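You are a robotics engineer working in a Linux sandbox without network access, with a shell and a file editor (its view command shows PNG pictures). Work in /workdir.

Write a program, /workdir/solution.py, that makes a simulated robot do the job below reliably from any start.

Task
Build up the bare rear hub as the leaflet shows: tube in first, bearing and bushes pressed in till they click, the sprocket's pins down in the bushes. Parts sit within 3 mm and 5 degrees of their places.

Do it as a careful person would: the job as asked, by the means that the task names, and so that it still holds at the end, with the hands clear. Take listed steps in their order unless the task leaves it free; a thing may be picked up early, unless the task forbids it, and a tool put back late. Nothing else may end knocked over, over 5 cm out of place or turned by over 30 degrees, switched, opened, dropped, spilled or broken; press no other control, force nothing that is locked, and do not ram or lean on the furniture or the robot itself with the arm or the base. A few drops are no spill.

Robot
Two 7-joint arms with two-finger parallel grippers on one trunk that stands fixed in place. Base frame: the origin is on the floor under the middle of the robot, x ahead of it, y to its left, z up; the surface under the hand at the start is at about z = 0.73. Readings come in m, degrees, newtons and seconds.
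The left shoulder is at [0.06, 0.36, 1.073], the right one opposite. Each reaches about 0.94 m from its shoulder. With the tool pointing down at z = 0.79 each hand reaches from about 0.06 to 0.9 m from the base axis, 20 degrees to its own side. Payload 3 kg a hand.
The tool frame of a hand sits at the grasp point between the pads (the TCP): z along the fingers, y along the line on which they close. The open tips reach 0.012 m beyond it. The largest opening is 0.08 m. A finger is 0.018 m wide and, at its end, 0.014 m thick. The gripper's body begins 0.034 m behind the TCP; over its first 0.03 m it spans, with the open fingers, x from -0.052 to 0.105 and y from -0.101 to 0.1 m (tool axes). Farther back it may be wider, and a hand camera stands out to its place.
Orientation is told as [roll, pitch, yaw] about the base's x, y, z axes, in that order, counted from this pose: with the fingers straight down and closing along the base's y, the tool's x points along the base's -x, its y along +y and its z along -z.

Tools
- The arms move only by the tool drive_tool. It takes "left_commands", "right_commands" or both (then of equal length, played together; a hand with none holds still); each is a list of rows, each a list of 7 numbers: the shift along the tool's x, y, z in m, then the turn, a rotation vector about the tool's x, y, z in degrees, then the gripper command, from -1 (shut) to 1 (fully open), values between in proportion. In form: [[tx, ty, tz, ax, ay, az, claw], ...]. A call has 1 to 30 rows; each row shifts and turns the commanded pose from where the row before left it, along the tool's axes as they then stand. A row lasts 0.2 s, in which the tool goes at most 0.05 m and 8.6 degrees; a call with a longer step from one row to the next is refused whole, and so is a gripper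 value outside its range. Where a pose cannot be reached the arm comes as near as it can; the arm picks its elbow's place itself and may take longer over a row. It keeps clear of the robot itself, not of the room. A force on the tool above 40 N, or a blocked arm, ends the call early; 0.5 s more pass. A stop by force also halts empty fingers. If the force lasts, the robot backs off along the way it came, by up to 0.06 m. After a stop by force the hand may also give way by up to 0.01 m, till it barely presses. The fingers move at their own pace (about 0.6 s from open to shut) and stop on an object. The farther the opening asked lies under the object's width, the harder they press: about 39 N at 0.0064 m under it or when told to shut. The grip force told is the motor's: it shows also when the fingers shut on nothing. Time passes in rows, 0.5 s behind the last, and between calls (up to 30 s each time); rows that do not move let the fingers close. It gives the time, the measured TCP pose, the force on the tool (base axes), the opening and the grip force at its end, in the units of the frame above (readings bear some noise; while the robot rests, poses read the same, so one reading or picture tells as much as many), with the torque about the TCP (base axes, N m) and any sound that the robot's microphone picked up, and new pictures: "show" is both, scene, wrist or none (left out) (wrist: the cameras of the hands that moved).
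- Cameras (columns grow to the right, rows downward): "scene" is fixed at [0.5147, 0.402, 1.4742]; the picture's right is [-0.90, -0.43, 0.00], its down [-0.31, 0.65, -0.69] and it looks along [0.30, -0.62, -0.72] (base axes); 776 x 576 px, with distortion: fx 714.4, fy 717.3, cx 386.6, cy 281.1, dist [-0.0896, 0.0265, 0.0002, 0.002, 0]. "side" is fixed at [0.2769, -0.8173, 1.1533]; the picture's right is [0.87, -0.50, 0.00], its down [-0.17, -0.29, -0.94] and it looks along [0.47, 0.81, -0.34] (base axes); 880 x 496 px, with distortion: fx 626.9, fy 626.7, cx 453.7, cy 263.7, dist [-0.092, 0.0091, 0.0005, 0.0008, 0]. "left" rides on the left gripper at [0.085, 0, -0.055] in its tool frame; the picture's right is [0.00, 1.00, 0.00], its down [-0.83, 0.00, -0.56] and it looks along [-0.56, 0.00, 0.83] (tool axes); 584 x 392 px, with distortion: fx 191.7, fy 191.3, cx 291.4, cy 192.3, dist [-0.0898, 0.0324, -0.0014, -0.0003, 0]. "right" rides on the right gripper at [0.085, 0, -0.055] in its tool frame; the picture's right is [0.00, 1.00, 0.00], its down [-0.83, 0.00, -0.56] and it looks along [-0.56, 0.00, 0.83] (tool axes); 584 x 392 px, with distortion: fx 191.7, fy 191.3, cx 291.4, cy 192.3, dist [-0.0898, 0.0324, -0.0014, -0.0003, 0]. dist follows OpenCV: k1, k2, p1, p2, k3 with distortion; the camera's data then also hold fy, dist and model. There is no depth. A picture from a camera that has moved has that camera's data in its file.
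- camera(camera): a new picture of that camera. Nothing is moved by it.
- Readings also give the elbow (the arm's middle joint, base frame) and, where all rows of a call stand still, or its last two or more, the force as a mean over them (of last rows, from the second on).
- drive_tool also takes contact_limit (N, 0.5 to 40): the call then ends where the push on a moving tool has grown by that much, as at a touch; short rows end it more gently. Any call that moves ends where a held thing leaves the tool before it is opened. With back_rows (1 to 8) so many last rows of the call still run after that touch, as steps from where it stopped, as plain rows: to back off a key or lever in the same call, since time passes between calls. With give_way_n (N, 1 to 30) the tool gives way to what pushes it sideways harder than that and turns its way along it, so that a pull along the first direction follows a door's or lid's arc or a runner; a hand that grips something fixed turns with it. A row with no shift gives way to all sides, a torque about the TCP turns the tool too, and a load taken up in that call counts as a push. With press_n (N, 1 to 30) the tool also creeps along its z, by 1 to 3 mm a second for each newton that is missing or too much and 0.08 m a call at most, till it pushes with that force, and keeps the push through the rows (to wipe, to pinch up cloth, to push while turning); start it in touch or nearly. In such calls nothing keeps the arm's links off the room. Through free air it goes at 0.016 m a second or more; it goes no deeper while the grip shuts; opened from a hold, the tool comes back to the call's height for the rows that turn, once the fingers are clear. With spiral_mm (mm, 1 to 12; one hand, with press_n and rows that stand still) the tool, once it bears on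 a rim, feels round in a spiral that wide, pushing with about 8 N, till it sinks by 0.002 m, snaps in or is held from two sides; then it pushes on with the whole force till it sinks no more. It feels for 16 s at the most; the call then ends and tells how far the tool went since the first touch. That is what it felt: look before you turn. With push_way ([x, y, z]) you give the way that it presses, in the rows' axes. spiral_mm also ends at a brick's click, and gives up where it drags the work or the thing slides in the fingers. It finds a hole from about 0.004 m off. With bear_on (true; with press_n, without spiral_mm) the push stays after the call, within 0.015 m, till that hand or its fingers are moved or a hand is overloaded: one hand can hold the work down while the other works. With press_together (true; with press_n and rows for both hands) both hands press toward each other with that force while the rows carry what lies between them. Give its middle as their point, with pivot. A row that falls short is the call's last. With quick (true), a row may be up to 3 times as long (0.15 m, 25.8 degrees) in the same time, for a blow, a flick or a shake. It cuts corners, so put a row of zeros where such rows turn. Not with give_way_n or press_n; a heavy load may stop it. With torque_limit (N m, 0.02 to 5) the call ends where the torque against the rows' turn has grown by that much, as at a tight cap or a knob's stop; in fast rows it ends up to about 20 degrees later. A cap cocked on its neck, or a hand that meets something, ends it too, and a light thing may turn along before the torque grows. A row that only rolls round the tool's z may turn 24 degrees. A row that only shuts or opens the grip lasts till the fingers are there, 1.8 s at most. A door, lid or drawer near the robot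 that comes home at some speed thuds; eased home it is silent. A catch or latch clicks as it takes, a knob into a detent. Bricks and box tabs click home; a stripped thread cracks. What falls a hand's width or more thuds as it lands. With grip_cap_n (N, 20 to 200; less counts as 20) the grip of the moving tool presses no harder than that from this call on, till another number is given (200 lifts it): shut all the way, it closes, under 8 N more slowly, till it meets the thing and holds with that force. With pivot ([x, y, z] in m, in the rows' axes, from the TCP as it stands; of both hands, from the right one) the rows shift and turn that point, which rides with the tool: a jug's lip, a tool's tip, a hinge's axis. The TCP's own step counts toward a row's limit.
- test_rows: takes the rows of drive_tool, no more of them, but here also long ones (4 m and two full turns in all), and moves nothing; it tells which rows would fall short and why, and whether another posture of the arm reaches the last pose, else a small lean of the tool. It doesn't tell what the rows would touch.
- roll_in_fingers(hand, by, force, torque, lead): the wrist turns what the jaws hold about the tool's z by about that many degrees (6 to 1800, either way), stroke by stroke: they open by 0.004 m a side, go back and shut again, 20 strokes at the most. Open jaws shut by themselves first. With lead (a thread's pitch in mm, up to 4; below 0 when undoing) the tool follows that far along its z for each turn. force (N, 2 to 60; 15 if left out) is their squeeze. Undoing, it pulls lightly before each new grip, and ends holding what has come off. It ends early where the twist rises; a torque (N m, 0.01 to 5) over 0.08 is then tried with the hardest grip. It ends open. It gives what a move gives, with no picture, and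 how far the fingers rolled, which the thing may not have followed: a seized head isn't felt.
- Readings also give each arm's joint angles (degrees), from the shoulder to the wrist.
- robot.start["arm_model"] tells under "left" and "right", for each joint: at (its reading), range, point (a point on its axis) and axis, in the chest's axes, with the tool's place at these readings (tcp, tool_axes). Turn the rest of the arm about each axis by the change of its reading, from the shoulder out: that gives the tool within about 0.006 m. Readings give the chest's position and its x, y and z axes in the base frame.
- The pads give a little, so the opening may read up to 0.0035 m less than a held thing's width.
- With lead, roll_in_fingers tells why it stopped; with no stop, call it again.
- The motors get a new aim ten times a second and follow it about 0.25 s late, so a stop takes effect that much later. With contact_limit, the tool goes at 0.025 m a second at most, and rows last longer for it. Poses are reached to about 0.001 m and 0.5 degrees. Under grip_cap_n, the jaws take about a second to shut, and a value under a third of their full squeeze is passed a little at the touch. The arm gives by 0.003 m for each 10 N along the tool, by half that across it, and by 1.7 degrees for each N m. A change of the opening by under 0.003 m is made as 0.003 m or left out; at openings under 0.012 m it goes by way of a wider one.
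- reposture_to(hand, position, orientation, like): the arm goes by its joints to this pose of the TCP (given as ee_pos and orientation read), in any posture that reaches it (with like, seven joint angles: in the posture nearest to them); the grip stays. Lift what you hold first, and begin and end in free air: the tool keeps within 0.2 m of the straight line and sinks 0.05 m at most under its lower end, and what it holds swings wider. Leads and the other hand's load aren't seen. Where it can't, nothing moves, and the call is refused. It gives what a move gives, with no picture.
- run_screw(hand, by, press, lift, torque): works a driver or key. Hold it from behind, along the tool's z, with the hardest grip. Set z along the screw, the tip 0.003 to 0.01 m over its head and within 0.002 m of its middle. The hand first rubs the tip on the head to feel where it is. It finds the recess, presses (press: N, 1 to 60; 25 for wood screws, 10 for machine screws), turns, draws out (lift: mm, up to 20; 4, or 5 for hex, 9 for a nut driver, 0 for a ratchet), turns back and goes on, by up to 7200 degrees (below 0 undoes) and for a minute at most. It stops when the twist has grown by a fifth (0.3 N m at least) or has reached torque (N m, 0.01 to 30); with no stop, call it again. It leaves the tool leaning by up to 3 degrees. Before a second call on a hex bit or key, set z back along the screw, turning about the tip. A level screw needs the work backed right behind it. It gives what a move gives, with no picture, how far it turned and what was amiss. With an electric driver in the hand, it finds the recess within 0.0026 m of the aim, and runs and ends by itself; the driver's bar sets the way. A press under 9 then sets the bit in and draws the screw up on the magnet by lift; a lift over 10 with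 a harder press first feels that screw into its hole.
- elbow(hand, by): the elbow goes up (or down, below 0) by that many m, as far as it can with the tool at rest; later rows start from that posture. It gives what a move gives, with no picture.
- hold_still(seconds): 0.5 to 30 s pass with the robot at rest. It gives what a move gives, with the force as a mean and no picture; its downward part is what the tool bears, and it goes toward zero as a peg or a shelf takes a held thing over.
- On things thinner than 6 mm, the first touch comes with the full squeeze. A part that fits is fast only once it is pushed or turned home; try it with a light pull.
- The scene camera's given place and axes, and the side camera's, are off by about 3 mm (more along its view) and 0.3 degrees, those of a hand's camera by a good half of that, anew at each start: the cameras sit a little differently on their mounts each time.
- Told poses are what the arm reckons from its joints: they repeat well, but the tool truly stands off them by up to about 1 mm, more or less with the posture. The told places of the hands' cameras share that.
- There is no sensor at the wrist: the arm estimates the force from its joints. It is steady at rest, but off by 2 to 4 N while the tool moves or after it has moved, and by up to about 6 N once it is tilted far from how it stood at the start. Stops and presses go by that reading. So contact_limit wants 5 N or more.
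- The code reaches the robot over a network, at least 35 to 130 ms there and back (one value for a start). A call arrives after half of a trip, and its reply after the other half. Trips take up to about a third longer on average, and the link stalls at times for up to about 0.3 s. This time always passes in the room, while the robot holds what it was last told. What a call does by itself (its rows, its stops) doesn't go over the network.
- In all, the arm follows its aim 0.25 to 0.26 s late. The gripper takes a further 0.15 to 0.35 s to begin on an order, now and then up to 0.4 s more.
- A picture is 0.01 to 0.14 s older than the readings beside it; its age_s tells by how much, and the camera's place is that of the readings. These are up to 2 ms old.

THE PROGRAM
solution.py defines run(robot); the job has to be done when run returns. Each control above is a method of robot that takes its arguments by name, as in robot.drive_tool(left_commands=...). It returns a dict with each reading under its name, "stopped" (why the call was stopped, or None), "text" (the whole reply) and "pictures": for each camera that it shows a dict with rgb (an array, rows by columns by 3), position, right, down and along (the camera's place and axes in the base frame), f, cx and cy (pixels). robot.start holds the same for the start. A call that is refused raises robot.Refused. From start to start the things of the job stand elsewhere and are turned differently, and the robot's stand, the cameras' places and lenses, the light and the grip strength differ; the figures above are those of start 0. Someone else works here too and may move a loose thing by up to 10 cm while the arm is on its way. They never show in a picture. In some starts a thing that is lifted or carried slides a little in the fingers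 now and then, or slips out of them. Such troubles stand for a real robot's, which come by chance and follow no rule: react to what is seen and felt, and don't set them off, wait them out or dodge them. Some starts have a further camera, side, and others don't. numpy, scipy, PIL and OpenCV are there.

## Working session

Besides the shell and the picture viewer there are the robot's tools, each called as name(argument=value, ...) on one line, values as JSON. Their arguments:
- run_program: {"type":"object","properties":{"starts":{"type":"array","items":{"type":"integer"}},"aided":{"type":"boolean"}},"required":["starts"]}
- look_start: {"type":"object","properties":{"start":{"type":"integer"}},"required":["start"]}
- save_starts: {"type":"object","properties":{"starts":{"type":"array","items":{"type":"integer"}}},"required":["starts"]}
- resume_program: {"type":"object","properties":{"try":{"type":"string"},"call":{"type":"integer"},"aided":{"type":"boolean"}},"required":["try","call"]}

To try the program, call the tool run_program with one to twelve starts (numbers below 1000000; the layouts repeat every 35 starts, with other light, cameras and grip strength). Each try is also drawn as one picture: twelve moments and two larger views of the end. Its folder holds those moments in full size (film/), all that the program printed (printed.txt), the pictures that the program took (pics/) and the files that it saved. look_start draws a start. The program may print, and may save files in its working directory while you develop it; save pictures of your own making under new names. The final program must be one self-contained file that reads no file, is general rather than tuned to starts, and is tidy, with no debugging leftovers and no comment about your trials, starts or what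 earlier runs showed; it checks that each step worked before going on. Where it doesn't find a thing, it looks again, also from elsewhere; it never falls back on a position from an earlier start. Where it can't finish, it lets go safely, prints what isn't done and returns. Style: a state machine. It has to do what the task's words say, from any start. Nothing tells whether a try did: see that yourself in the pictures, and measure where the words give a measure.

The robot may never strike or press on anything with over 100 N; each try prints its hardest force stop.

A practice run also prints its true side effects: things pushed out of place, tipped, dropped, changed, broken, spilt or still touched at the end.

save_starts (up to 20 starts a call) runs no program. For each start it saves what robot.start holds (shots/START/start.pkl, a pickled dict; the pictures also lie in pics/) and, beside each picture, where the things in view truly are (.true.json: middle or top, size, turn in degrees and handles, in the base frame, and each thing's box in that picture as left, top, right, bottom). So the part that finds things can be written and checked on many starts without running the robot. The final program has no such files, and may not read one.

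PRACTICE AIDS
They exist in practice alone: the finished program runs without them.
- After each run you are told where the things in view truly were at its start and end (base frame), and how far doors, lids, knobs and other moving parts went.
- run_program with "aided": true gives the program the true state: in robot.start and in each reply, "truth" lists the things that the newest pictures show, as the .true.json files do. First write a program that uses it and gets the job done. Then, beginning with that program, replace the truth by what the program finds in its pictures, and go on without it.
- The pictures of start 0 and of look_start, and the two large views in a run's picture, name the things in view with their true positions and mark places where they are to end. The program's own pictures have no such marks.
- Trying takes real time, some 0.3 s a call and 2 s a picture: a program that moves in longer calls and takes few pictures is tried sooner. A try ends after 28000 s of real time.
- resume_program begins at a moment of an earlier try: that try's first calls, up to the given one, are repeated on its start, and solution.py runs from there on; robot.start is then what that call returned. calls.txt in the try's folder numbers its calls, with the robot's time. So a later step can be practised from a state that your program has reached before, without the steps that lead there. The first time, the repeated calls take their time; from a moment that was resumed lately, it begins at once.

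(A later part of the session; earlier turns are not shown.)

```bash
cd /workdir && sed -n 1,330p src/p6_job.py
```

```text
# ----------------------------------------------------------------------------------------------------------- the job

HOVER = 12 * MM
PARKING = Pose(np.array([0.45, 0.40, 1.04]), -180.0, 0.0)
STATIONS = [((0.66, 0.28), (0.66, 0.09)), ((0.68, 0.22), (0.60, 0.0)), ((0.70, 0.38), (0.70, 0.16))]
SMALL_PARTS = (TUBE, BEARING, BUSH, COLLAR)
MOUNT_SLACK = slack((1.7, 1.7, 2.5), 0.4, 0.6)
PATIENCE = 10  # setbacks in a row on one part

Transfer = namedtuple("Transfer", "cost arm part pick room seat")


def mirrored(pose, arm):
    """A pose of the left arm, or its mirror image for the right one."""
    side = -arm.kinematics.sense
    return Pose(pose.p * (1, side, 1), pose.yaw * side, pose.tilt)


def apart(a, b):
    return norm((a - b)[:2])


class Bench:
    """What is known about the things on the table, and which seats are still empty."""

    def __init__(self):
        self.assembly, self.seats = copy.copy(HUB), list(SEATS)
        self.fixed, self.loose, self.missing = {}, [], []
        self.doubts, self.empty_places, self.bare_spots, self.mishaps = [], [], [], []
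        self.table = np.zeros(FINE_GRID.cells.shape[:2], np.uint8)

    @property
    def hub(self):
        return self.fixed["hub"]

    @property
    def handle(self):
        """What the hub can be taken by: its own boss, or the sprocket once that is on."""
        seat = next(seat for seat in SEATS if seat.kind is SPROCKET)
        return HUB.at(self.hub.frame) if any(seat is other for other in self.seats) else self.home(seat)

    def things(self, but=None):
        return [thing for thing in (*self.fixed.values(), *self.loose) if thing is not but]

    def terrain(self, but=None, expected=()):
        return Terrain([*self.things(but), *expected], self.table, self.mishaps)

    def next_seats(self):
        return [seat for seat in self.seats if seat.kind is self.seats[0].kind]

    def next_parts(self):
        return [thing for thing in self.loose if thing.kind is self.seats[0].kind]

    def crowd(self, part):
        """The small parts that stand close round one on the table."""
        return [thing for thing in self.loose if thing is not part and thing.kind in SMALL_PARTS and part.on_table
                and apart(thing.middle, part.middle) < part.kind.radius + 40 * MM]

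    def home(self, seat):
        return seat.kind.at(self.hub.frame @ seat.place)

    def take_stock(self, views, held):
        """Finds everything anew, and notes what is missing and where it may be."""
        self.keep("leaflet", find_leaflet(views))
        yaw = azimuth(self.hub.frame.R[:, 0]) if "hub" in self.fixed else 0.0
        self.keep("hub", best_of(find_large(self.assembly, views, [self.fixed["leaflet"]], yaw)))
        self.loose, self.doubts, self.missing = [], [], [seat.kind for seat in self.seats]
        for kind in held:
            self.missing.remove(kind)
        if SPROCKET in self.missing:
            self.sift(find_large(SPROCKET, views, [self.fixed["leaflet"]]), SURE)
        block = best_of(find_large(BLOCK, views, self.things()))
        if block.quality > SURE:
            self.loose.append(block.thing.settled())
        self.table |= find_table(views, self.hub, self.loose)
        kinds = [kind for kind in SMALL_PARTS if kind in self.missing]
        if kinds:
            matches = find_small(kinds, views, self.table, self.things())
            self.sift([match for match in matches if self.possible(match.thing, 5 * MM)], 0.85 * SURE)
        self.bare_spots = find_bare_spots(views, self.table)

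    def possible(self, part, margin):
        """Whether a part can be where it seems to be: over the table and, if it is small, not in another thing."""
        inside = (thing.hides(part.middle[None], part.middle + 0.1 * MM * UP, margin)[0] for thing in self.things())
        return self.table[FINE_GRID.index(part.middle)] and not (part.kind in SMALL_PARTS and any(inside))

    def keep(self, name, match):
        if match.quality > (SURE if name in self.fixed else LIKELY):
            self.fixed[name] = match.thing.settled()
        if name not in self.fixed:
            raise Setback(f"the {name} is not in sight")

    def sift(self, matches, least):
        """Takes the best matches for the missing parts. The others stay doubtful."""
        for thing, quality, _ in sorted(matches, key=lambda match: -match.quality):
            if all(apart(thing.middle, other.middle) > 15 * MM for other in self.loose):
                refuted = any(apart(thing.middle, place) < 20 * MM for place in self.empty_places)
                if quality > least + 0.25 * refuted and thing.kind in self.missing:
                    self.add(thing)
                elif quality > 0.2:
                    self.doubts.append(thing)

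    def add(self, part):
        self.missing.remove(part.kind)
        self.loose.append(part.settled())

    def replace(self, old, new):
        self.loose = [new if thing is old else thing for thing in self.loose if new or thing is not old]

    def hiding_places(self, kind):
        """Middles and radii of the regions where a part that was not found may be."""
        doubts = [thing for thing in self.doubts if (thing.kind in SMALL_PARTS) == (kind in SMALL_PARTS)]
        bearers = [thing for thing in self.things() if thing.kind is not LEAFLET and kind in SMALL_PARTS]
        return ([(self.hub.middle, self.hub.kind.radius + 30 * MM)] + [(thing.middle, 30 * MM) for thing in doubts[:3]]
                + [(thing.middle, thing.kind.radius + 25 * MM) for thing in bearers if thing is not self.hub])

    def look_for(self, kind, views, centre, radius):
        """Searches a region for a missing part in any attitude. Tells whether it was there."""
        if kind in SMALL_PARTS:
            places = self.terrain().resting_places(centre, radius)
        else:
            places = np.r_[centre[:2], TABLE + 55 * MM] + lattice(4 * MM, 40 * MM, 40 * MM, 40 * MM)
        thing, quality, _ = find_stray(kind, views, places, self.things())
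        found = quality > 0.52 and self.possible(thing, 0.0)
        if found:
            self.add(thing)
        return found

    def relocate(self, part, views, radius):
        """Finds a loose part again near its place, whichever way up it turns out to be."""
        others = self.things(part)
        match = recognise([part], views, radius, others, 0.3)
        if (match.quality < 0.7 or part.kind.flips) and part.on_table and part.kind in SMALL_PARTS:
            other = recognise(guesses([part.kind], np.r_[part.middle[:2], TABLE]), views, radius, others, 0.3)
            match = other if other.quality > 1.1 * match.quality else match
        if latest_quality(match.thing, views, others, 20) < LIKELY:
            self.empty_places.append(part.middle)
            raise Setback(f"the {part.kind.name} is not where it was")
        found = match.thing.settled()
        self.replace(part, found)
        return found

    def check_neighbours(self, part, view):
        for thing in self.loose:
            near = thing is not part and apart(thing.middle, part.middle) < 0.12 + thing.kind.radius
            if near and view.sees(thing.corners, self.things(thing)).mean() > 0.8:
                match = recognise([thing], [view], 6 * MM, self.things(thing), 0.3)
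                if match.quality < 0.4 * SURE:
                    self.empty_places.append(thing.middle)
                    raise Setback(f"the {thing.kind.name} is not where it was")
                if match.quality > SURE:
                    self.replace(thing, match.thing.settled())

    def relocate_hub(self, views, radius=8 * MM, covers=()):
        others = [*self.things(self.hub), *covers]
        match = recognise([self.hub], views, radius, others, 0.3)
        if latest_quality(match.thing, views, others, 60) < 0.85 * SURE:
            raise Setback("the hub is not where it was")
        self.fixed["hub"] = match.thing.settled()

    def find_in_seat(self, seat, views):
        """The seat's part, if the views show it in the seat or standing out of it."""
        home = self.home(seat)
        options = [home.at(home.frame @ Frame(height * UP, turn("z", yaw))) for yaw in (0, 90)[:1 + seat.kind.turned]
                   for height in np.arange(0, seat.depth + 2 * MM, 1.5 * MM)]
        if seat.kind is TUBE:  # inside the boss it shows only as a black mouth
            rim = sum(view.shade(self.hub.frame.p + HUB.height * UP, 18.7 * MM) for view in views)
            mouths = [sum(view.shade(tube.frame.p + TUBE.height * UP, 4 * MM) for view in views) for tube in options]
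            return options[np.argmin(mouths)] if min(mouths) < 0.11 * rim else None
        guess = ranked(scan(thing, views, lattice(MM, MM, MM, 0), [self.hub]) for thing in options)[0]
        match = fit(guess, views, slack((0.3, 0.3, 3), 1, seat.kind.turned), [self.hub])
        return match.thing if match.quality > 0.8 * SURE else None

    def fill(self, seat, part):
        """From now on the seat's part counts as a piece of the hub."""
        self.seats = [other for other in self.seats if other is not seat]
        quarters = round(azimuth((self.hub.frame.inverse() @ part.frame).R[:, 0]) / 90)
        place = seat.place @ shifted(R=turn("z", 90 * quarters))
        self.assembly.shape = self.assembly.shape + [prism.placed(place) for prism in seat.kind.shape]
        self.fixed["hub"] = self.assembly.at(self.hub.frame)

    def plan_fitting(self, arms, parts, seats, room):
        """The cheapest first move of the cheapest way to share the parts out among the seats."""
        plans, insertions, whole = {}, {}, self.terrain()
        for (i, part), arm in itertools.product(enumerate(parts), arms):
            terrain = self.terrain(part)
            for pick, (j, seat) in itertools.product(plan_picks(arm, part, terrain, room), enumerate(seats)):
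                load = in_hand(part, pick.pose.frame)
                key = arm.name, j, round(upright_tilt(load) / 5), part.standing, None if part.on_table else i
                if key not in insertions:
                    insertions[key] = plan_insertion(arm, load, self.hub, seat, whole if part.on_table else terrain)
                if insertions[key]:
                    cost = pick.cost + insertions[key].cost + 2 * (arm is not arms[0]) + 2 * (not arm.calibrated)
                    plans[i, j] = cheapest([plans.get((i, j)), Transfer(cost, arm, part, pick.pose, room, seat)])
        pairings = [[plans[pair] for pair in enumerate(order) if pair in plans]
                    for order in itertools.permutations(range(len(seats)))]
        return cheapest(min(pairings, key=lambda pairing: sum(plan.cost - 100 for plan in pairing)))

    def plan_relay(self, arms, parts, room):
        """The cheapest way to move a part to where it can be taken differently."""
        plans = []
        for part, arm in itertools.product(parts, arms):
            terrain = self.terrain(part)
            for pick in plan_picks(arm, part, terrain, room):
                rest = self.plan_rest(arm, in_hand(part, pick.pose.frame), terrain, 2)
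                if rest:
                    plans.append(Transfer(pick.cost + rest.cost, arm, part, pick.pose, room, None))
        return cheapest(plans)

    def plan_rest(self, arm, load, terrain, count):
        return cheapest(plan_setting_down(arm, load, spot, terrain) for spot in self.bare_spots[:count])

    def plan_transfer(self, arms, parts, seats):
        """The next move of a part, by the first of the arms unless another is much better placed."""
        fittings = (self.plan_fitting(arms, parts, seats, room) for room in FINGER_ROOMS if seats)
        relays = (self.plan_relay(arms, parts, room) for room in FINGER_ROOMS)
        return next(filter(None, itertools.chain(fittings, relays)), None)

    def plan_drawing(self, arms, parts, seats, bar):
        """The best stroke that draws the hub to where a part from the table can be fitted at a cost under the bar."""
        parts, strokes = [part for part in parts if part.on_table], []
        for stroke in plan_draws(arms, self.handle, self.terrain(), self.terrain(self.hub)):
            future = copy.copy(self)
            future.fixed = {**self.fixed, "hub": self.hub.moved(DRAW * stroke.way)}
            transfer = future.plan_fitting(arms, parts, seats, FINGER_ROOMS[0])
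            if transfer and transfer.cost < bar:
                strokes.append(stroke._replace(cost=stroke.cost + transfer.cost))
        return cheapest(strokes)


class Job:
    """The state machine. Each state does one step, checks it and returns the next state."""

    def __init__(self, robot):
        self.troubles = (Setback, robot.Refused)
        self.arms = [Arm(robot, name) for name in HANDS]
        self.arm, self.bench = self.arms[0], Bench()
        self.transfer = self.stroke = self.seat = None
        self.views, self.load_seen = [], False
        self.reach = self.proud = 0.0
        self.surveys = self.setbacks = self.tries = self.presses = 0

    def run(self):
        state = self.begin
        while state:
            try:
                state = state()
            except self.troubles as trouble:
                self.note_setback(trouble)
                state = self.recover
            if state and self.setbacks > PATIENCE:
                state = self.give_up

    # Moves and looks that the states share

    def note_setback(self, reason):
        self.setbacks += 1
        print(f"Setback: {reason}.")

    def active_first(self):
        return sorted(self.arms, key=lambda arm: arm is not self.arm)

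    def nearest_arm(self, point):
        return min(self.arms, key=lambda arm: norm(point - arm.kinematics.shoulder) - 0.1 * arm.calibrated)

    def travel(self, goal):
        arm = self.arm
        route = plan_route(arm, goal, self.bench.terrain()) if "hub" in self.bench.fixed else [goal]
        if route is None:
            raise Setback(f"the {arm.name} arm has no clear way")
        arm.follow(*route)
        arm.straighten()
        if norm(arm.pose.p - goal.p) > 3 * MM:
            arm.follow(goal, step=20 * MM)

    def park(self):
        goal = mirrored(PARKING, self.arm)
        if norm(self.arm.pose.p - goal.p) > 0.01:
            self.travel(goal)

    def use(self, arm):
        """Only one arm is over the table at a time."""
        if arm is not self.arm:
            self.park()
            self.arm = arm

    def engage(self, arm):
        """Hands close work to an arm. The first time, views all round the hub tell how its camera is mounted."""
        self.use(arm)
        if arm.calibrated:
            return
        bench = self.bench
        views, others = list(self.look_round(bench.hub.frame.p + 0.06 * UP, (0, 25), 4)), bench.things(bench.hub)
        if len(views) > 1:
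            hub = recognise([bench.hub], views, 8 * MM, others).thing.set_on(TABLE)
            match = fit(hub, views, resting(hub, 0), others, mount=MOUNT_SLACK, reaches=(4, 3, 2, 1.5, 1.2, 1.2))
            if match.quality < SURE:
                raise Setback("the hub is not where it was")
            bench.fixed["hub"], arm.mount_error, arm.calibrated = match.thing, match.mount, True

    def look(self):
        """A view in which the arm's load has been found and is accounted for."""
        arm = self.arm
        view = arm.look()
        if arm.load:
            match = find_in_fingers(arm.load.at(view.tool @ arm.load.frame), view, [self.bench.hub])
            self.load_seen = match.quality > 0.25
            if self.load_seen:
                arm.load = match.thing.at(view.tool.inverse() @ match.thing.frame)
            view.block(match.thing)
        return view

    def look_down_on(self, target, pose):
        """Looks at a target from as nearly straight above as the tool's orientation in a pose allows."""
        arm, terrain = self.arm, self.bench.terrain()
        wide = arm.load is not None and arm.load.kind is SPROCKET
        steepest = 5 if wide else np.clip(pose.tilt, 8, 30)
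        spots = (viewpoint(target, pose.yaw, pose.tilt, angle, z) for angle in (steepest, steepest + 12)
                 for z in (TRAVEL + 0.04 * wide, TRAVEL + 0.06))
        overhead = pose.at_height(TRAVEL + 0.04 * wide)
        self.travel(next((spot for spot in spots if terrain.passable(arm, [spot])), overhead))
        return self.look()

    def look_round(self, target, slants, count, expected=()):
        """Yields views of a target from several sides."""
        spots = plan_views(self.arm, target, self.bench.terrain(expected=expected), slants, count)
        for spot in spots or [self.arm.pose]:
            self.travel(spot)
```

```bash
cd /workdir && sed -n 330,620p src/p6_job.py
```

```text
            self.travel(spot)
            yield self.look()

    def plan_seating(self, seats):
        load, terrain = self.arm.load, self.bench.terrain()
        for seat in seats:
            choice = seat.kind is load.kind and plan_insertion(self.arm, load, self.bench.hub, seat, terrain)
            if choice:
                return seat, choice.pose
        return None, None

    def let_go(self, room):
        arm = self.arm
        width, arm.load = GRIPS[arm.load.kind].width, None
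        arm.set_fingers(width + 2 * room)
        arm.rise(TRAVEL)

    # The states

    def begin(self):
        self.park()
        self.use(self.arms[1])
        self.park()
        return self.survey

    def survey(self):
        """Looks over the whole table with both hands' cameras, each time from other places."""
        views, stations = [], STATIONS[self.surveys % len(STATIONS)]
        self.surveys += 1
        for arm in self.active_first():
            self.use(arm)
            for x, y in stations:
                self.travel(mirrored(Pose(np.array([x, y, 1.02]), PARKING.yaw, 20.0), arm))
                views.append(self.look())
        loaded = [arm for arm in self.arms if arm.load]
        self.bench.take_stock(views, [arm.load.kind for arm in loaded])
        if loaded:
            self.use(loaded[0])
            return self.carry
        return self.search if self.bench.missing else self.choose

    def search(self):
        """Looks closely in the seats, on and round the other things, and at doubtful spots for a missing part."""
        bench, kind = self.bench, self.bench.missing[0]
        for centre, radius in bench.hiding_places(kind):
            self.engage(self.nearest_arm(centre))
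            views = list(self.look_round(centre, (10, 25), 3))
            if apart(centre, bench.hub.middle) < 0.01 and kind is bench.seats[0].kind:
                for seat in bench.next_seats():
                    if bench.find_in_seat(seat, views):
                        bench.missing.remove(kind)
                        self.seat, self.presses = seat, 0
                        return self.inspect
            if bench.look_for(kind, views, centre, radius):
                return self.search if bench.missing else self.choose
        self.note_setback(f"the search for the {kind.name} was in vain")
        return self.choose

    def choose(self):
        """Picks the next part, its seat and the arm for it, or else a way to make room for it."""
        bench = self.bench
        if not bench.seats:
            return self.finish
        arms, parts, seats = self.active_first(), bench.next_parts(), bench.next_seats()
        if not parts:
            raise Setback(f"the {seats[0].kind.name} is not in sight")
        transfer = bench.plan_transfer(arms, parts, seats)
        if transfer is None or self.setbacks > 1:
            bar = transfer.cost - 10 if transfer and transfer.seat else np.inf
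            self.stroke = bench.plan_drawing(arms, parts, seats, bar)
            if self.stroke:
                return self.draw_hub
        self.transfer = transfer or bench.plan_transfer(arms, bench.crowd(parts[0]), [])
        if self.transfer is None:
            return self.shove
        self.engage(self.transfer.arm)
        return self.approach

    def draw_hub(self):
        """Slides the hub a little, so that a seat comes within reach or a part beside it gets free."""
        bench, (_, arm, start, way) = self.bench, self.stroke
        width, place = GRIPS[bench.handle.kind].width, bench.hub.frame
        self.engage(arm)
        arm.set_fingers(width + 2 * FINGER_ROOMS[1])
        bench.relocate_hub([self.look_down_on(place.p + 0.06 * UP, start)])
        start = Pose.of(bench.hub.frame @ place.inverse() @ start.frame, start.yaw)
        self.travel(start.shifted(30 * MM * UP))
        if arm.feel(start, 2 * MM):
            arm.set_fingers(0.0)
        if abs(arm.gap - width) < 4 * MM:
            arm.feel(start.shifted(DRAW * way), 2 * MM, limit=30)
        arm.set_fingers(width + 2 * FINGER_ROOMS[1])
        arm.rise(TRAVEL)
        self.note_setback("the hub had to be drawn aside")
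        return self.survey

    def shove(self):
        """Takes a close look at a part that cannot be taken as it lies, and pushes it into a better position."""
        bench, part = self.bench, self.bench.next_parts()[0]
        self.engage(self.nearest_arm(part.middle))
        part = bench.relocate(part, list(self.look_round(part.middle, (10, 25), 2)), 12 * MM)
        stroke = cheapest(plan_shove(arm, part, bench.terrain(part)) for arm in self.arms)
        if stroke is None:
            raise Setback(f"the {part.kind.name} is out of reach")
        _, arm, start, way = stroke
        self.use(arm)
        arm.set_fingers(0.0)
        self.travel(start.shifted(30 * MM * UP))
        if arm.feel(start, 2 * MM):
            arm.feel(start.shifted(SHOVE * way), 2 * MM)
            arm.feel(arm.pose.shifted(-3 * MM * way))
        arm.rise(TRAVEL)
        arm.set_fingers(0.05)
        self.note_setback(f"the {part.kind.name} had to be shoved")
        return self.survey

    def approach(self):
        """Takes a close look at the part and its neighbours."""
        arm, bench, (_, _, part, pick, room, seat) = self.arm, self.bench, self.transfer
        arm.set_fingers(GRIPS[part.kind].width + 2 * room)
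        self.views = [self.look_down_on(part.middle, pick)]
        part = bench.relocate(part, self.views, 12 * MM)
        bench.check_neighbours(part, self.views[0])
        self.transfer = bench.plan_transfer([arm], [part], [seat] if seat else [])
        if self.transfer is None:
            self.note_setback(f"the {arm.name} hand cannot take the {part.kind.name}")
            return self.choose
        return self.grasp

    def grasp(self):
        """Looks once more from just above, takes the part and measures how it sits in the fingers."""
        arm, bench, (_, _, part, pick, room, _) = self.arm, self.bench, self.transfer
        width = GRIPS[part.kind].width
        arm.set_fingers(width + 2 * room)
        self.travel(pick.shifted(45 * MM * UP))
        found = bench.relocate(part, self.views + [self.look()], 3 * MM)
        if norm(found.axis - part.axis) > math.radians(20):
            self.note_setback(f"the {part.kind.name} lies otherwise than it seemed")
            return self.choose
        pick = Pose.of(found.frame @ part.frame.inverse() @ pick.frame, pick.yaw)
        arm.follow(pick.shifted(35 * MM * UP))
        if arm.feel(pick, 3 * MM):
            arm.set_fingers(0.0)
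        if abs(arm.gap + 1 * MM - width) > 2.5 * MM:
            bench.mishaps.append(pick)
            arm.set_fingers(width + 2 * room)
            raise Setback(f"the fingers did not get hold of the {part.kind.name}")
        view = self.look()
        bench.replace(found, None)
        held = clamped(found, view.tool)
        if found.on_table:
            held = fit(held, [view], slack((3, 3, 0.3), 0, 5 * part.kind.turned), bench.things()).thing
        arm.load, self.tries = in_hand(held, view.tool), 0
        arm.rise(TRAVEL)
        return self.carry

    def carry(self):
        """Brings the part to the hub and looks at both."""
        seats = sorted(self.bench.next_seats(), key=lambda seat: seat is not self.transfer.seat)
        self.seat, pose = self.plan_seating(seats)
        if pose is None:
            return self.set_down
        self.views = [self.look_down_on(self.bench.hub.frame.p + 0.06 * UP, pose)]
        self.bench.relocate_hub(self.views)
        return self.align if self.load_seen else self.set_down

    def align(self):
        """Holds the part upright just over its seat and looks again."""
        arm, bench = self.arm, self.bench
        seat, pose = self.plan_seating([self.seat])
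        if pose is None:
            return self.carry
        self.reach = bench.home(seat).frame.p[2] + seat.depth - pose.frame.to_world(arm.load.frame.p)[2]
        self.travel(pose.shifted((self.reach + HOVER) * UP))
        before = arm.load
        bench.relocate_hub(self.views + [self.look()], 3 * MM)
        if not self.load_seen:
            return self.set_down
        if norm(arm.load.axis - before.axis) > math.radians(3) or norm(arm.load.middle - before.middle) > 3 * MM:
            self.note_setback(f"the {seat.kind.name} has shifted in the fingers")
            return self.align
        return self.insert

    def insert(self):
        """Lowers the part into its seat, feels for the opening if it meets the rim, and lets go once it is in."""
        arm, seat = self.arm, self.seat
        home = self.bench.home(seat).frame
        opening, enough = home.p + seat.depth * UP, min(seat.entry, self.reach - 1.2 * MM)
        for height in (8 * MM, 5 * MM, 2.5 * MM, -self.reach):
            spin = wrapped(azimuth(home.R[:, 0]) - azimuth(arm.held.frame.R[:, 0]), 90) * seat.kind.turned
            goal = arm.pose.shifted(opening + height * UP - arm.held.frame.p)._replace(yaw=arm.pose.yaw + spin)
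            if not arm.feel(goal):
                break
        for search in ({}, {"spiral_mm": 3}):
            if -8 * MM < opening[2] - arm.held.frame.p[2] < enough:
                arm.push(10, rows=4, **search)
        self.look()
        upright = arm.held.axis[2] > math.cos(math.radians(8))
        if self.load_seen and upright and opening[2] - arm.held.frame.p[2] >= enough:
            self.presses = 0
            self.let_go(RELEASE_ROOM)
            return self.inspect
        self.tries += 1
        self.note_setback(f"the {seat.kind.name} did not go in")
        arm.rise(TRAVEL)
        return self.carry if self.tries < 2 else self.set_down

    def inspect(self):
        """Measures how far the part stands out of its seat. It is home when it is level and, if it has to, clicked."""
        bench, seat, views = self.bench, self.seat, []
        home = bench.home(seat)
        for view in self.look_round(home.middle, (28,), 3, [home.moved(seat.depth * UP)]):
            views.append(view)
            bench.relocate_hub(views, covers=[home])
            part = bench.find_in_seat(seat, views)
            if part:
                break
        else:
            raise Setback(f"the {seat.kind.name} is not in its seat")
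        self.proud = part.frame.p[2] - home.frame.p[2]
        clicked = any(arm.clicked for arm in self.arms)
        sticks_out = self.proud > (5 if clicked or seat.kind is TUBE else 2.5) * MM
        if (sticks_out or seat.pressed and not clicked) and self.presses < 3:
            return self.press
        if sticks_out:
            self.note_setback(f"the {seat.kind.name} does not go home")
            bench.loose.append(part)
            return self.choose
        bench.fill(seat, part)
        self.setbacks = 0
        for arm in self.arms:
            arm.clicked = False
        return self.choose

    def press(self):
        """Presses the part home with the tips of the shut fingers."""
        arm, seat = self.arm, self.seat
        choice = plan_press(arm, self.bench.home(seat).frame.p + seat.kind.height * UP, self.bench.terrain())
        self.presses += 1
        if choice is None:
            return self.inspect
        arm.set_fingers(0.0)
        self.travel(choice.pose.shifted((self.proud + 12 * MM) * UP))
        arm.feel(choice.pose.shifted((self.proud + 2 * MM) * UP), 2 * MM)
        arm.push(30 if seat.pressed else 12, lean=11)
        arm.rise(TRAVEL)
        arm.set_fingers(0.05)
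        return self.inspect

    def set_down(self):
        """Leaves the part on a bare spot of the table, to take it afresh."""
        arm, bench, name = self.arm, self.bench, self.arm.load.kind.name
        choice = bench.plan_rest(arm, arm.load, bench.terrain(), 5)
        if choice is None:
            raise Setback(f"there is no room for the {name}")
        self.travel(choice.pose.shifted(25 * MM * UP))
        arm.feel(choice.pose.shifted(-1 * MM * UP), 1.5 * MM, limit=6)
        self.let_go(FINGER_ROOMS[0])
        self.note_setback(f"the {name} had to be set down")
        return self.survey

    def recover(self):
        self.arm.rise(TRAVEL)
        return self.survey

    def give_up(self):
        """Puts down what is held and takes the hands away."""
        for arm in self.active_first():
            self.arm = arm
            with contextlib.suppress(*self.troubles):
                if arm.load:
                    self.set_down()
            with contextlib.suppress(*self.troubles):
                if arm.load:
                    arm.feel(arm.pose.at_height(TABLE), 3 * MM, limit=6)
                    self.let_go(RELEASE_ROOM)
            with contextlib.suppress(*self.troubles):
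                self.park()
        print("Not done: " + ", ".join(seat.kind.name for seat in self.bench.seats) + ".")

    def finish(self):
        self.park()
        print("The hub is built up.")


def run(robot):
    Job(robot).run()
```

run_program(starts=[200,201,202,203,204,205,206,207,208,209,210,211])

```text
start 200: the program ran to its end; ended at 477 s after 285 calls; force stops 0; side effects: none; picture: runs/025_start200/film.png
truly, at the start (base frame, m): bare rear hub middle [0.78, 0.05, 0.774], turned -90.0 degrees; black bearing spacer tube middle [0.661, 0.281, 0.751], turned 97.0 degrees; rear sprocket middle [0.589, -0.09, 0.749], turned 152.0 degrees; axle collar middle [0.774, -0.058, 0.742], turned -94.0 degrees; sealed wheel bearing middle [0.55, 0.211, 0.735], turned -3.0 degrees; rubber cush bush middle [0.565, 0.071, 0.744], turned -125.0 degrees; rubber cush bush middle [0.806, 0.182, 0.744], turned -63.0 degrees; rubber cush bush middle [0.694, 0.173, 0.744], turned -166.0 degrees; rubber cush bush middle [0.609, 0.12, 0.744], turned -62.0 degrees; collar block middle [0.775, -0.12, 0.737], turned -90.0 degrees
truly, at the end (base frame, m): bare rear hub middle [0.779, 0.05, 0.774], turned -90.0 degrees; black bearing spacer tube middle [0.779, 0.05, 0.79], turned 34.0 degrees; rear sprocket middle [0.779, 0.05, 0.801], turned 179.0 degrees; axle collar middle [0.779, 0.05, 0.825], turned 176.0 degrees; sealed wheel bearing middle [0.779, 0.05, 0.816], turned -153.0 degrees; rubber cush bush middle [0.807, 0.078, 0.784], turned -124.0 degrees; rubber cush bush middle [0.807, 0.022, 0.784], turned -138.0 degrees; rubber cush bush middle [0.75, 0.022, 0.784], turned 59.0 degrees; rubber cush bush middle [0.751,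 0.079, 0.784], turned 73.0 degrees
The hub is built up.

start 201: the program ran to its end; ended at 652 s after 358 calls; force stops 0; side effects: none; picture: runs/025_start201/film.png
truly, at the start (base frame, m): bare rear hub middle [0.782, -0.101, 0.774], turned -91.0 degrees; black bearing spacer tube middle [0.708, 0.043, 0.751], turned -108.0 degrees; rear sprocket middle [0.599, -0.297, 0.749], turned 59.0 degrees; axle collar middle [0.753, 0.04, 0.742], turned -10.0 degrees; sealed wheel bearing middle [0.71, 0.108, 0.735], turned 54.0 degrees; rubber cush bush middle [0.58, -0.061, 0.744], turned 42.0 degrees; rubber cush bush middle [0.632, -0.091, 0.744], turned -49.0 degrees; rubber cush bush middle [0.805, 0.126, 0.744], turned -14.0 degrees; rubber cush bush middle [0.591, -0.144, 0.744], turned -2.0 degrees; collar block middle [0.775, -0.27, 0.737], turned -90.0 degrees
truly, at the end (base frame, m): bare rear hub middle [0.781, -0.101, 0.774], turned -91.0 degrees; black bearing spacer tube middle [0.782, -0.101, 0.79], turned -123.0 degrees; rear sprocket middle [0.782, -0.101, 0.801], turned 179.0 degrees; axle collar middle [0.781, -0.101, 0.825], turned 18.0 degrees; sealed wheel bearing middle [0.781, -0.101, 0.816], turned 24.0 degrees; rubber cush bush middle [0.81, -0.073, 0.784], turned 17.0 degrees; rubber cush bush middle [0.809, -0.129, 0.784], turned -49.0 degrees; rubber cush bush middle [0.753, -0.072, 0.784], turned -59.0 degrees; rubber cush bush middle [0.753, -0.129, 0.784], turned -76.0 degrees; blue plastic tray middle [0.76, 0.445, 0.745], turned -90.0 degrees
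Setback: the bearing slipped out of the fingers.
Setback: the bush slipped out of the fingers.
Setback: the bush had to be set down.
The hub is built up.

start 202: the program ran to its end; ended at 494 s after 285 calls; force stops 0; side effects: none; picture: runs/025_start202/film.png
truly, at the start (base frame, m): bare rear hub middle [0.784, -0.042, 0.774], turned -90.0 degrees; black bearing spacer tube middle [0.607, 0.066, 0.751], turned -83.0 degrees; rear sprocket middle [0.637, -0.256, 0.749], turned -95.0 degrees; axle collar middle [0.665, -0.094, 0.742], turned 0.0 degrees; sealed wheel bearing middle [0.766, 0.112, 0.735], turned 45.0 degrees; rubber cush bush middle [0.842, 0.135, 0.744], turned -51.0 degrees; rubber cush bush middle [0.801, -0.161, 0.744], turned -60.0 degrees; rubber cush bush middle [0.612, -0.116, 0.744], turned 122.0 degrees; rubber cush bush middle [0.635, 0.192, 0.744], turned 103.0 degrees; collar block middle [0.775, -0.22, 0.737], turned -90.0 degrees
truly, at the end (base frame, m): bare rear hub middle [0.783, -0.042, 0.774], turned -90.0 degrees; black bearing spacer tube middle [0.783, -0.042, 0.79], turned -143.0 degrees; rear sprocket middle [0.783, -0.042, 0.801], turned 0.0 degrees; axle collar middle [0.783, -0.042, 0.825], turned 0.0 degrees; sealed wheel bearing middle [0.783, -0.042, 0.816], turned -46.0 degrees; rubber cush bush middle [0.755, -0.07, 0.784], turned -21.0 degrees; rubber cush bush middle [0.811, -0.07, 0.784], turned 165.0 degrees; rubber cush bush middle [0.755, -0.013, 0.784], turned 107.0 degrees; rubber cush bush middle [0.811, -0.014, 0.784], turned 104.0 degrees; blue plastic tray middle [0.76, 0.495, 0.745], turned -90.0 degrees
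The hub is built up.

start 203: the program ran to its end; ended at 881 s after 440 calls; force stops 0; side effects: none; picture: runs/025_start203/film.png
truly, at the start (base frame, m): bare rear hub middle [0.787, -0.094, 0.774], turned -172.0 degrees; black bearing spacer tube middle [0.628, 0.19, 0.751], turned -147.0 degrees; rear sprocket middle [0.594, -0.31, 0.749], turned 85.0 degrees; axle collar middle [0.656, -0.137, 0.742], turned -118.0 degrees; sealed wheel bearing middle [0.82, 0.097, 0.735], turned 150.0 degrees; rubber cush bush middle [0.752, 0.143, 0.744], turned -29.0 degrees; rubber cush bush middle [0.618, -0.054, 0.744], turned 159.0 degrees; rubber cush bush middle [0.581, -0.191, 0.744], turned -61.0 degrees; rubber cush bush middle [0.765, 0.048, 0.744], turned -11.0 degrees; collar block middle [0.775, -0.27, 0.737], turned -90.0 degrees
truly, at the end (base frame, m): bare rear hub middle [0.826, -0.033, 0.774], turned -172.0 degrees; black bearing spacer tube middle [0.826, -0.033, 0.79], turned -174.0 degrees; rear sprocket middle [0.826, -0.032, 0.801], turned -172.0 degrees; axle collar middle [0.826, -0.032, 0.825], turned 119.0 degrees; sealed wheel bearing middle [0.826, -0.033, 0.816], turned 137.0 degrees; rubber cush bush middle [0.794, -0.009, 0.784], turned -59.0 degrees; rubber cush bush middle [0.802, -0.065, 0.784], turned 8.0 degrees; rubber cush bush middle [0.858, -0.057, 0.784], turned -16.0 degrees; rubber cush bush middle [0.85, -0.001, 0.784], turned -12.0 degrees; blue plastic tray middle [0.76, 0.445, 0.745], turned -90.0 degrees
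Setback: the fingers did not get hold of the bearing.
Setback: the collar slipped out of the fingers.
Setback: the collar had to be shoved.
Setback: the hub had to be drawn aside.
Setback: the hub had to be drawn aside.
Setback: the collar is not in its seat.
The hub is built up.

start 204: the program ran to its end; ended at 494 s after 291 calls; force stops 0; side effects: none; picture: runs/025_start204/film.png
truly, at the start (base frame, m): bare rear hub middle [0.789, -0.046, 0.774], turned -87.0 degrees; black bearing spacer tube middle [0.717, 0.066, 0.751], turned -79.0 degrees; rear sprocket middle [0.63, -0.232, 0.749], turned 108.0 degrees; axle collar middle [0.856, -0.176, 0.742], turned -166.0 degrees; sealed wheel bearing middle [0.666, 0.001, 0.735], turned -94.0 degrees; rubber cush bush middle [0.67, -0.075, 0.744], turned -102.0 degrees; rubber cush bush middle [0.718, 0.195, 0.744], turned -5.0 degrees; rubber cush bush middle [0.601, -0.053, 0.744], turned -106.0 degrees; rubber cush bush middle [0.801, 0.093, 0.744], turned 179.0 degrees; collar block middle [0.775, -0.22, 0.737], turned -90.0 degrees
truly, at the end (base frame, m): bare rear hub middle [0.788, -0.045, 0.774], turned -87.0 degrees; black bearing spacer tube middle [0.788, -0.045, 0.79], turned -124.0 degrees; rear sprocket middle [0.788, -0.045, 0.801], turned -177.0 degrees; axle collar middle [0.788, -0.045, 0.825], turned -120.0 degrees; sealed wheel bearing middle [0.788, -0.045, 0.816], turned -138.0 degrees; rubber cush bush middle [0.815, -0.015, 0.784], turned -42.0 degrees; rubber cush bush middle [0.758, -0.018, 0.784], turned -51.0 degrees; rubber cush bush middle [0.761, -0.075, 0.784], turned 104.0 degrees; rubber cush bush middle [0.818, -0.072, 0.784],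 turned -121.0 degrees; blue plastic tray middle [0.76, 0.495, 0.745], turned -90.0 degrees
The hub is built up.

start 205: the program ran to its end; ended at 485 s after 288 calls; force stops 0; side effects: none; picture: runs/025_start205/film.png
truly, at the start (base frame, m): bare rear hub middle [0.686, -0.167, 0.774], turned 5.0 degrees; black bearing spacer tube middle [0.802, -0.21, 0.751], turned -1.0 degrees; rear sprocket middle [0.639, -0.344, 0.749], turned 10.0 degrees; axle collar middle [0.693, -0.002, 0.742], turned 3.0 degrees; sealed wheel bearing middle [0.586, 0.056, 0.735], turned 92.0 degrees; rubber cush bush middle [0.572, -0.013, 0.744], turned -45.0 degrees; rubber cush bush middle [0.644, 0.059, 0.744], turned -57.0 degrees; rubber cush bush middle [0.645, -0.057, 0.744], turned 90.0 degrees; rubber cush bush middle [0.821, 0.14, 0.744], turned 115.0 degrees; blue plastic tray middle [0.76, 0.395, 0.745], turned -90.0 degrees
truly, at the end (base frame, m): bare rear hub middle [0.686, -0.167, 0.774], turned 5.0 degrees; black bearing spacer tube middle [0.685, -0.167, 0.79], turned -17.0 degrees; rear sprocket middle [0.686, -0.168, 0.801], turned 95.0 degrees; axle collar middle [0.686, -0.168, 0.825], turned 19.0 degrees; sealed wheel bearing middle [0.686, -0.167, 0.816], turned 78.0 degrees; rubber cush bush middle [0.716, -0.193, 0.784], turned -60.0 degrees; rubber cush bush middle [0.712, -0.137, 0.784], turned 153.0 degrees; rubber cush bush middle [0.66, -0.198, 0.784], turned -15.0 degrees; rubber cush bush middle [0.655, -0.141, 0.784], turned 56.0 degrees; blue plastic tray middle [0.76, 0.395, 0.745], turned -90.0 degrees
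The hub is built up.

start 206: the program ran to its end; ended at 582 s after 323 calls; force stops 0; side effects: none; picture: runs/025_start206/film.png
truly, at the start (base frame, m): bare rear hub middle [0.822, -0.123, 0.774], turned 92.0 degrees; black bearing spacer tube middle [0.613, 0.054, 0.751], turned 77.0 degrees; rear sprocket middle [0.683, -0.336, 0.749], turned 175.0 degrees; axle collar middle [0.871, -0.274, 0.742], turned 70.0 degrees; sealed wheel bearing middle [0.71, -0.05, 0.735], turned 77.0 degrees; rubber cush bush middle [0.686, 0.048, 0.744], turned -77.0 degrees; rubber cush bush middle [0.637, -0.112, 0.744], turned 36.0 degrees; rubber cush bush middle [0.739, 0.145, 0.744], turned -157.0 degrees; rubber cush bush middle [0.622, -0.174, 0.744], turned -66.0 degrees
truly, at the end (base frame, m): bare rear hub middle [0.821, -0.124, 0.774], turned 92.0 degrees; black bearing spacer tube middle [0.821, -0.123, 0.79], turned 76.0 degrees; rear sprocket middle [0.821, -0.124, 0.801], turned -87.0 degrees; axle collar middle [0.821, -0.124, 0.825], turned 101.0 degrees; sealed wheel bearing middle [0.821, -0.124, 0.816], turned 79.0 degrees; rubber cush bush middle [0.85, -0.151, 0.784], turned -127.0 degrees; rubber cush bush middle [0.792, -0.096, 0.784], turned 83.0 degrees; rubber cush bush middle [0.848, -0.094, 0.784], turned -157.0 degrees; rubber cush bush middle [0.794, -0.153, 0.784], turned 163.0 degrees
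Setback: the bush slipped out of the fingers.
Setback: the bush slipped out of the fingers.
The hub is built up.

start 207: the program ran to its end; ended at 584 s after 328 calls; force stops 0; side effects: none; picture: runs/025_start207/film.png
truly, at the start (base frame, m): bare rear hub middle [0.784, -0.116, 0.774], turned -83.0 degrees; black bearing spacer tube middle [0.855, -0.241, 0.751], turned 42.0 degrees; rear sprocket middle [0.621, -0.305, 0.749], turned 7.0 degrees; axle collar middle [0.848, 0.033, 0.742], turned -138.0 degrees; sealed wheel bearing middle [0.584, -0.181, 0.735], turned -53.0 degrees; rubber cush bush middle [0.645, 0.068, 0.744], turned 69.0 degrees; rubber cush bush middle [0.646, -0.194, 0.744], turned 68.0 degrees; rubber cush bush middle [0.614, -0.066, 0.744], turned 23.0 degrees; rubber cush bush middle [0.663, -0.133, 0.744], turned 108.0 degrees
truly, at the end (base frame, m): bare rear hub middle [0.748, -0.08, 0.774], turned -83.0 degrees; black bearing spacer tube middle [0.749, -0.08, 0.79], turned 58.0 degrees; rear sprocket middle [0.748, -0.081, 0.801], turned 97.0 degrees; axle collar middle [0.748, -0.08, 0.825], turned -154.0 degrees; sealed wheel bearing middle [0.748, -0.08, 0.816], turned 30.0 degrees; rubber cush bush middle [0.773, -0.049, 0.784], turned 83.0 degrees; rubber cush bush middle [0.724, -0.112, 0.784], turned -33.0 degrees; rubber cush bush middle [0.717, -0.056, 0.784], turned -21.0 degrees; rubber cush bush middle [0.78, -0.105, 0.784], turned 93.0 degrees; blue plastic tray middle [0.76, 0.445, 0.745], turned -90.0 degrees
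Setback: the hub is not where it was.
Setback: the hub had to be drawn aside.
The hub is built up.

start 208: the program ran to its end; ended at 485 s after 284 calls; force stops 0; side effects: none; picture: runs/025_start208/film.png
truly, at the start (base frame, m): bare rear hub middle [0.772, 0.024, 0.774], turned -105.0 degrees; black bearing spacer tube middle [0.65, 0.05, 0.751], turned -14.0 degrees; rear sprocket middle [0.638, -0.214, 0.749], turned -180.0 degrees; axle collar middle [0.65, -0.014, 0.742], turned 9.0 degrees; sealed wheel bearing middle [0.675, 0.156, 0.735], turned -120.0 degrees; rubber cush bush middle [0.786, -0.099, 0.744], turned 52.0 degrees; rubber cush bush middle [0.776, 0.214, 0.744], turned 23.0 degrees; rubber cush bush middle [0.825, 0.243, 0.744], turned 123.0 degrees; rubber cush bush middle [0.624, -0.117, 0.744], turned -97.0 degrees; collar block middle [0.775, -0.17, 0.737], turned -90.0 degrees
truly, at the end (base frame, m): bare rear hub middle [0.771, 0.024, 0.774], turned -105.0 degrees; black bearing spacer tube middle [0.771, 0.024, 0.79], turned -43.0 degrees; rear sprocket middle [0.771, 0.024, 0.801], turned 165.0 degrees; axle collar middle [0.771, 0.024, 0.825], turned -6.0 degrees; sealed wheel bearing middle [0.771, 0.024, 0.816], turned 134.0 degrees; rubber cush bush middle [0.736, 0.004, 0.784], turned 141.0 degrees; rubber cush bush middle [0.806, 0.044, 0.784], turned 53.0 degrees; rubber cush bush middle [0.791, -0.011, 0.784], turned 94.0 degrees; rubber cush bush middle [0.751, 0.059, 0.784], turned -51.0 degrees
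The hub is built up.

start 209: the program ran to its end; ended at 705 s after 370 calls; force stops 0; side effects: none; picture: runs/025_start209/film.png
truly, at the start (base frame, m): bare rear hub middle [0.645, 0.017, 0.774], turned 6.0 degrees; black bearing spacer tube middle [0.646, 0.328, 0.751], turned 143.0 degrees; rear sprocket middle [0.623, -0.163, 0.749], turned -97.0 degrees; axle collar middle [0.769, -0.185, 0.742], turned 44.0 degrees; sealed wheel bearing middle [0.619, 0.267, 0.735], turned 18.0 degrees; rubber cush bush middle [0.626, 0.147, 0.744], turned -146.0 degrees; rubber cush bush middle [0.811, 0.009, 0.744], turned -15.0 degrees; rubber cush bush middle [0.813, 0.219, 0.744], turned -83.0 degrees; rubber cush bush middle [0.55, 0.227, 0.744], turned 157.0 degrees; collar block middle [0.775, -0.12, 0.737], turned -90.0 degrees; blue plastic tray middle [0.76, 0.595, 0.745], turned -90.0 degrees
truly, at the end (base frame, m): bare rear hub middle [0.645, 0.017, 0.774], turned 6.0 degrees; black bearing spacer tube middle [0.644, 0.017, 0.79], turned -27.0 degrees; rear sprocket middle [0.646, 0.018, 0.801], turned -84.0 degrees; axle collar middle [0.645, 0.018, 0.825], turned 104.0 degrees; sealed wheel bearing middle [0.645, 0.017, 0.816], turned -72.0 degrees; rubber cush bush middle [0.614, 0.043, 0.784], turned -70.0 degrees; rubber cush bush middle [0.67, 0.048, 0.784], turned 44.0 degrees; rubber cush bush middle [0.62, -0.014, 0.784], turned 143.0 degrees; rubber cush bush middle [0.676, -0.008, 0.784], turned -14.0 degrees
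Setback: the tube slipped out of the fingers.
Setback: the tube slipped out of the fingers.
Setback: the tube has shifted in the fingers.
Setback: the tube had to be set down.
The hub is built up.

start 210: the program ran to its end; ended at 610 s after 332 calls; force stops 0; side effects: none; picture: runs/025_start210/film.png
truly, at the start (base frame, m): bare rear hub middle [0.833, -0.131, 0.774], turned -86.0 degrees; black bearing spacer tube middle [0.756, 0.088, 0.751], turned 107.0 degrees; rear sprocket middle [0.682, -0.326, 0.749], turned -73.0 degrees; axle collar middle [0.628, -0.167, 0.742], turned 150.0 degrees; sealed wheel bearing middle [0.849, 0.008, 0.735], turned 8.0 degrees; rubber cush bush middle [0.694, -0.198, 0.744], turned -66.0 degrees; rubber cush bush middle [0.638, -0.076, 0.744], turned 119.0 degrees; rubber cush bush middle [0.686, -0.135, 0.744], turned 37.0 degrees; rubber cush bush middle [0.709, -0.007, 0.744], turned 23.0 degrees; collar block middle [0.825, -0.32, 0.737], turned -90.0 degrees
truly, at the end (base frame, m): bare rear hub middle [0.832, -0.131, 0.774], turned -86.0 degrees; black bearing spacer tube middle [0.832, -0.131, 0.79], turned 77.0 degrees; rear sprocket middle [0.832, -0.131, 0.801], turned 4.0 degrees; axle collar middle [0.832, -0.131, 0.825], turned -150.0 degrees; sealed wheel bearing middle [0.832, -0.131, 0.816], turned 100.0 degrees; rubber cush bush middle [0.858, -0.101, 0.784], turned 9.0 degrees; rubber cush bush middle [0.805, -0.161, 0.784], turned -16.0 degrees; rubber cush bush middle [0.801, -0.105, 0.784], turned -8.0 degrees; rubber cush bush middle [0.862, -0.157, 0.784], turned -7.0 degrees
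Setback: the bearing had to be set down.
Setback: the bearing is not where it was.
The hub is built up.

start 211: the program ran to its end; ended at 468 s after 279 calls; force stops 0; side effects: none; picture: runs/025_start211/film.png
truly, at the start (base frame, m): bare rear hub middle [0.786, 0.048, 0.774], turned -92.0 degrees; black bearing spacer tube middle [0.722, 0.158, 0.751], turned 61.0 degrees; rear sprocket middle [0.631, -0.191, 0.749], turned 19.0 degrees; axle collar middle [0.617, 0.046, 0.742], turned -124.0 degrees; sealed wheel bearing middle [0.797, 0.228, 0.735], turned 83.0 degrees; rubber cush bush middle [0.576, -0.02, 0.744], turned 2.0 degrees; rubber cush bush middle [0.621, 0.159, 0.744], turned -159.0 degrees; rubber cush bush middle [0.681, -0.018, 0.744], turned -83.0 degrees; rubber cush bush middle [0.664, 0.26, 0.744], turned 3.0 degrees; collar block middle [0.775, -0.17, 0.737], turned -90.0 degrees
truly, at the end (base frame, m): bare rear hub middle [0.79, 0.05, 0.774], turned -91.0 degrees; black bearing spacer tube middle [0.79, 0.05, 0.79], turned 46.0 degrees; rear sprocket middle [0.79, 0.05, 0.801], turned -1.0 degrees; axle collar middle [0.79, 0.05, 0.825], turned -154.0 degrees; sealed wheel bearing middle [0.79, 0.05, 0.816], turned 101.0 degrees; rubber cush bush middle [0.817, 0.021, 0.784], turned -58.0 degrees; rubber cush bush middle [0.761, 0.022, 0.784], turned -175.0 degrees; rubber cush bush middle [0.818, 0.078, 0.784], turned -23.0 degrees; rubber cush bush middle [0.762, 0.079, 0.784], turned 122.0 degrees
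The hub is built up.
```

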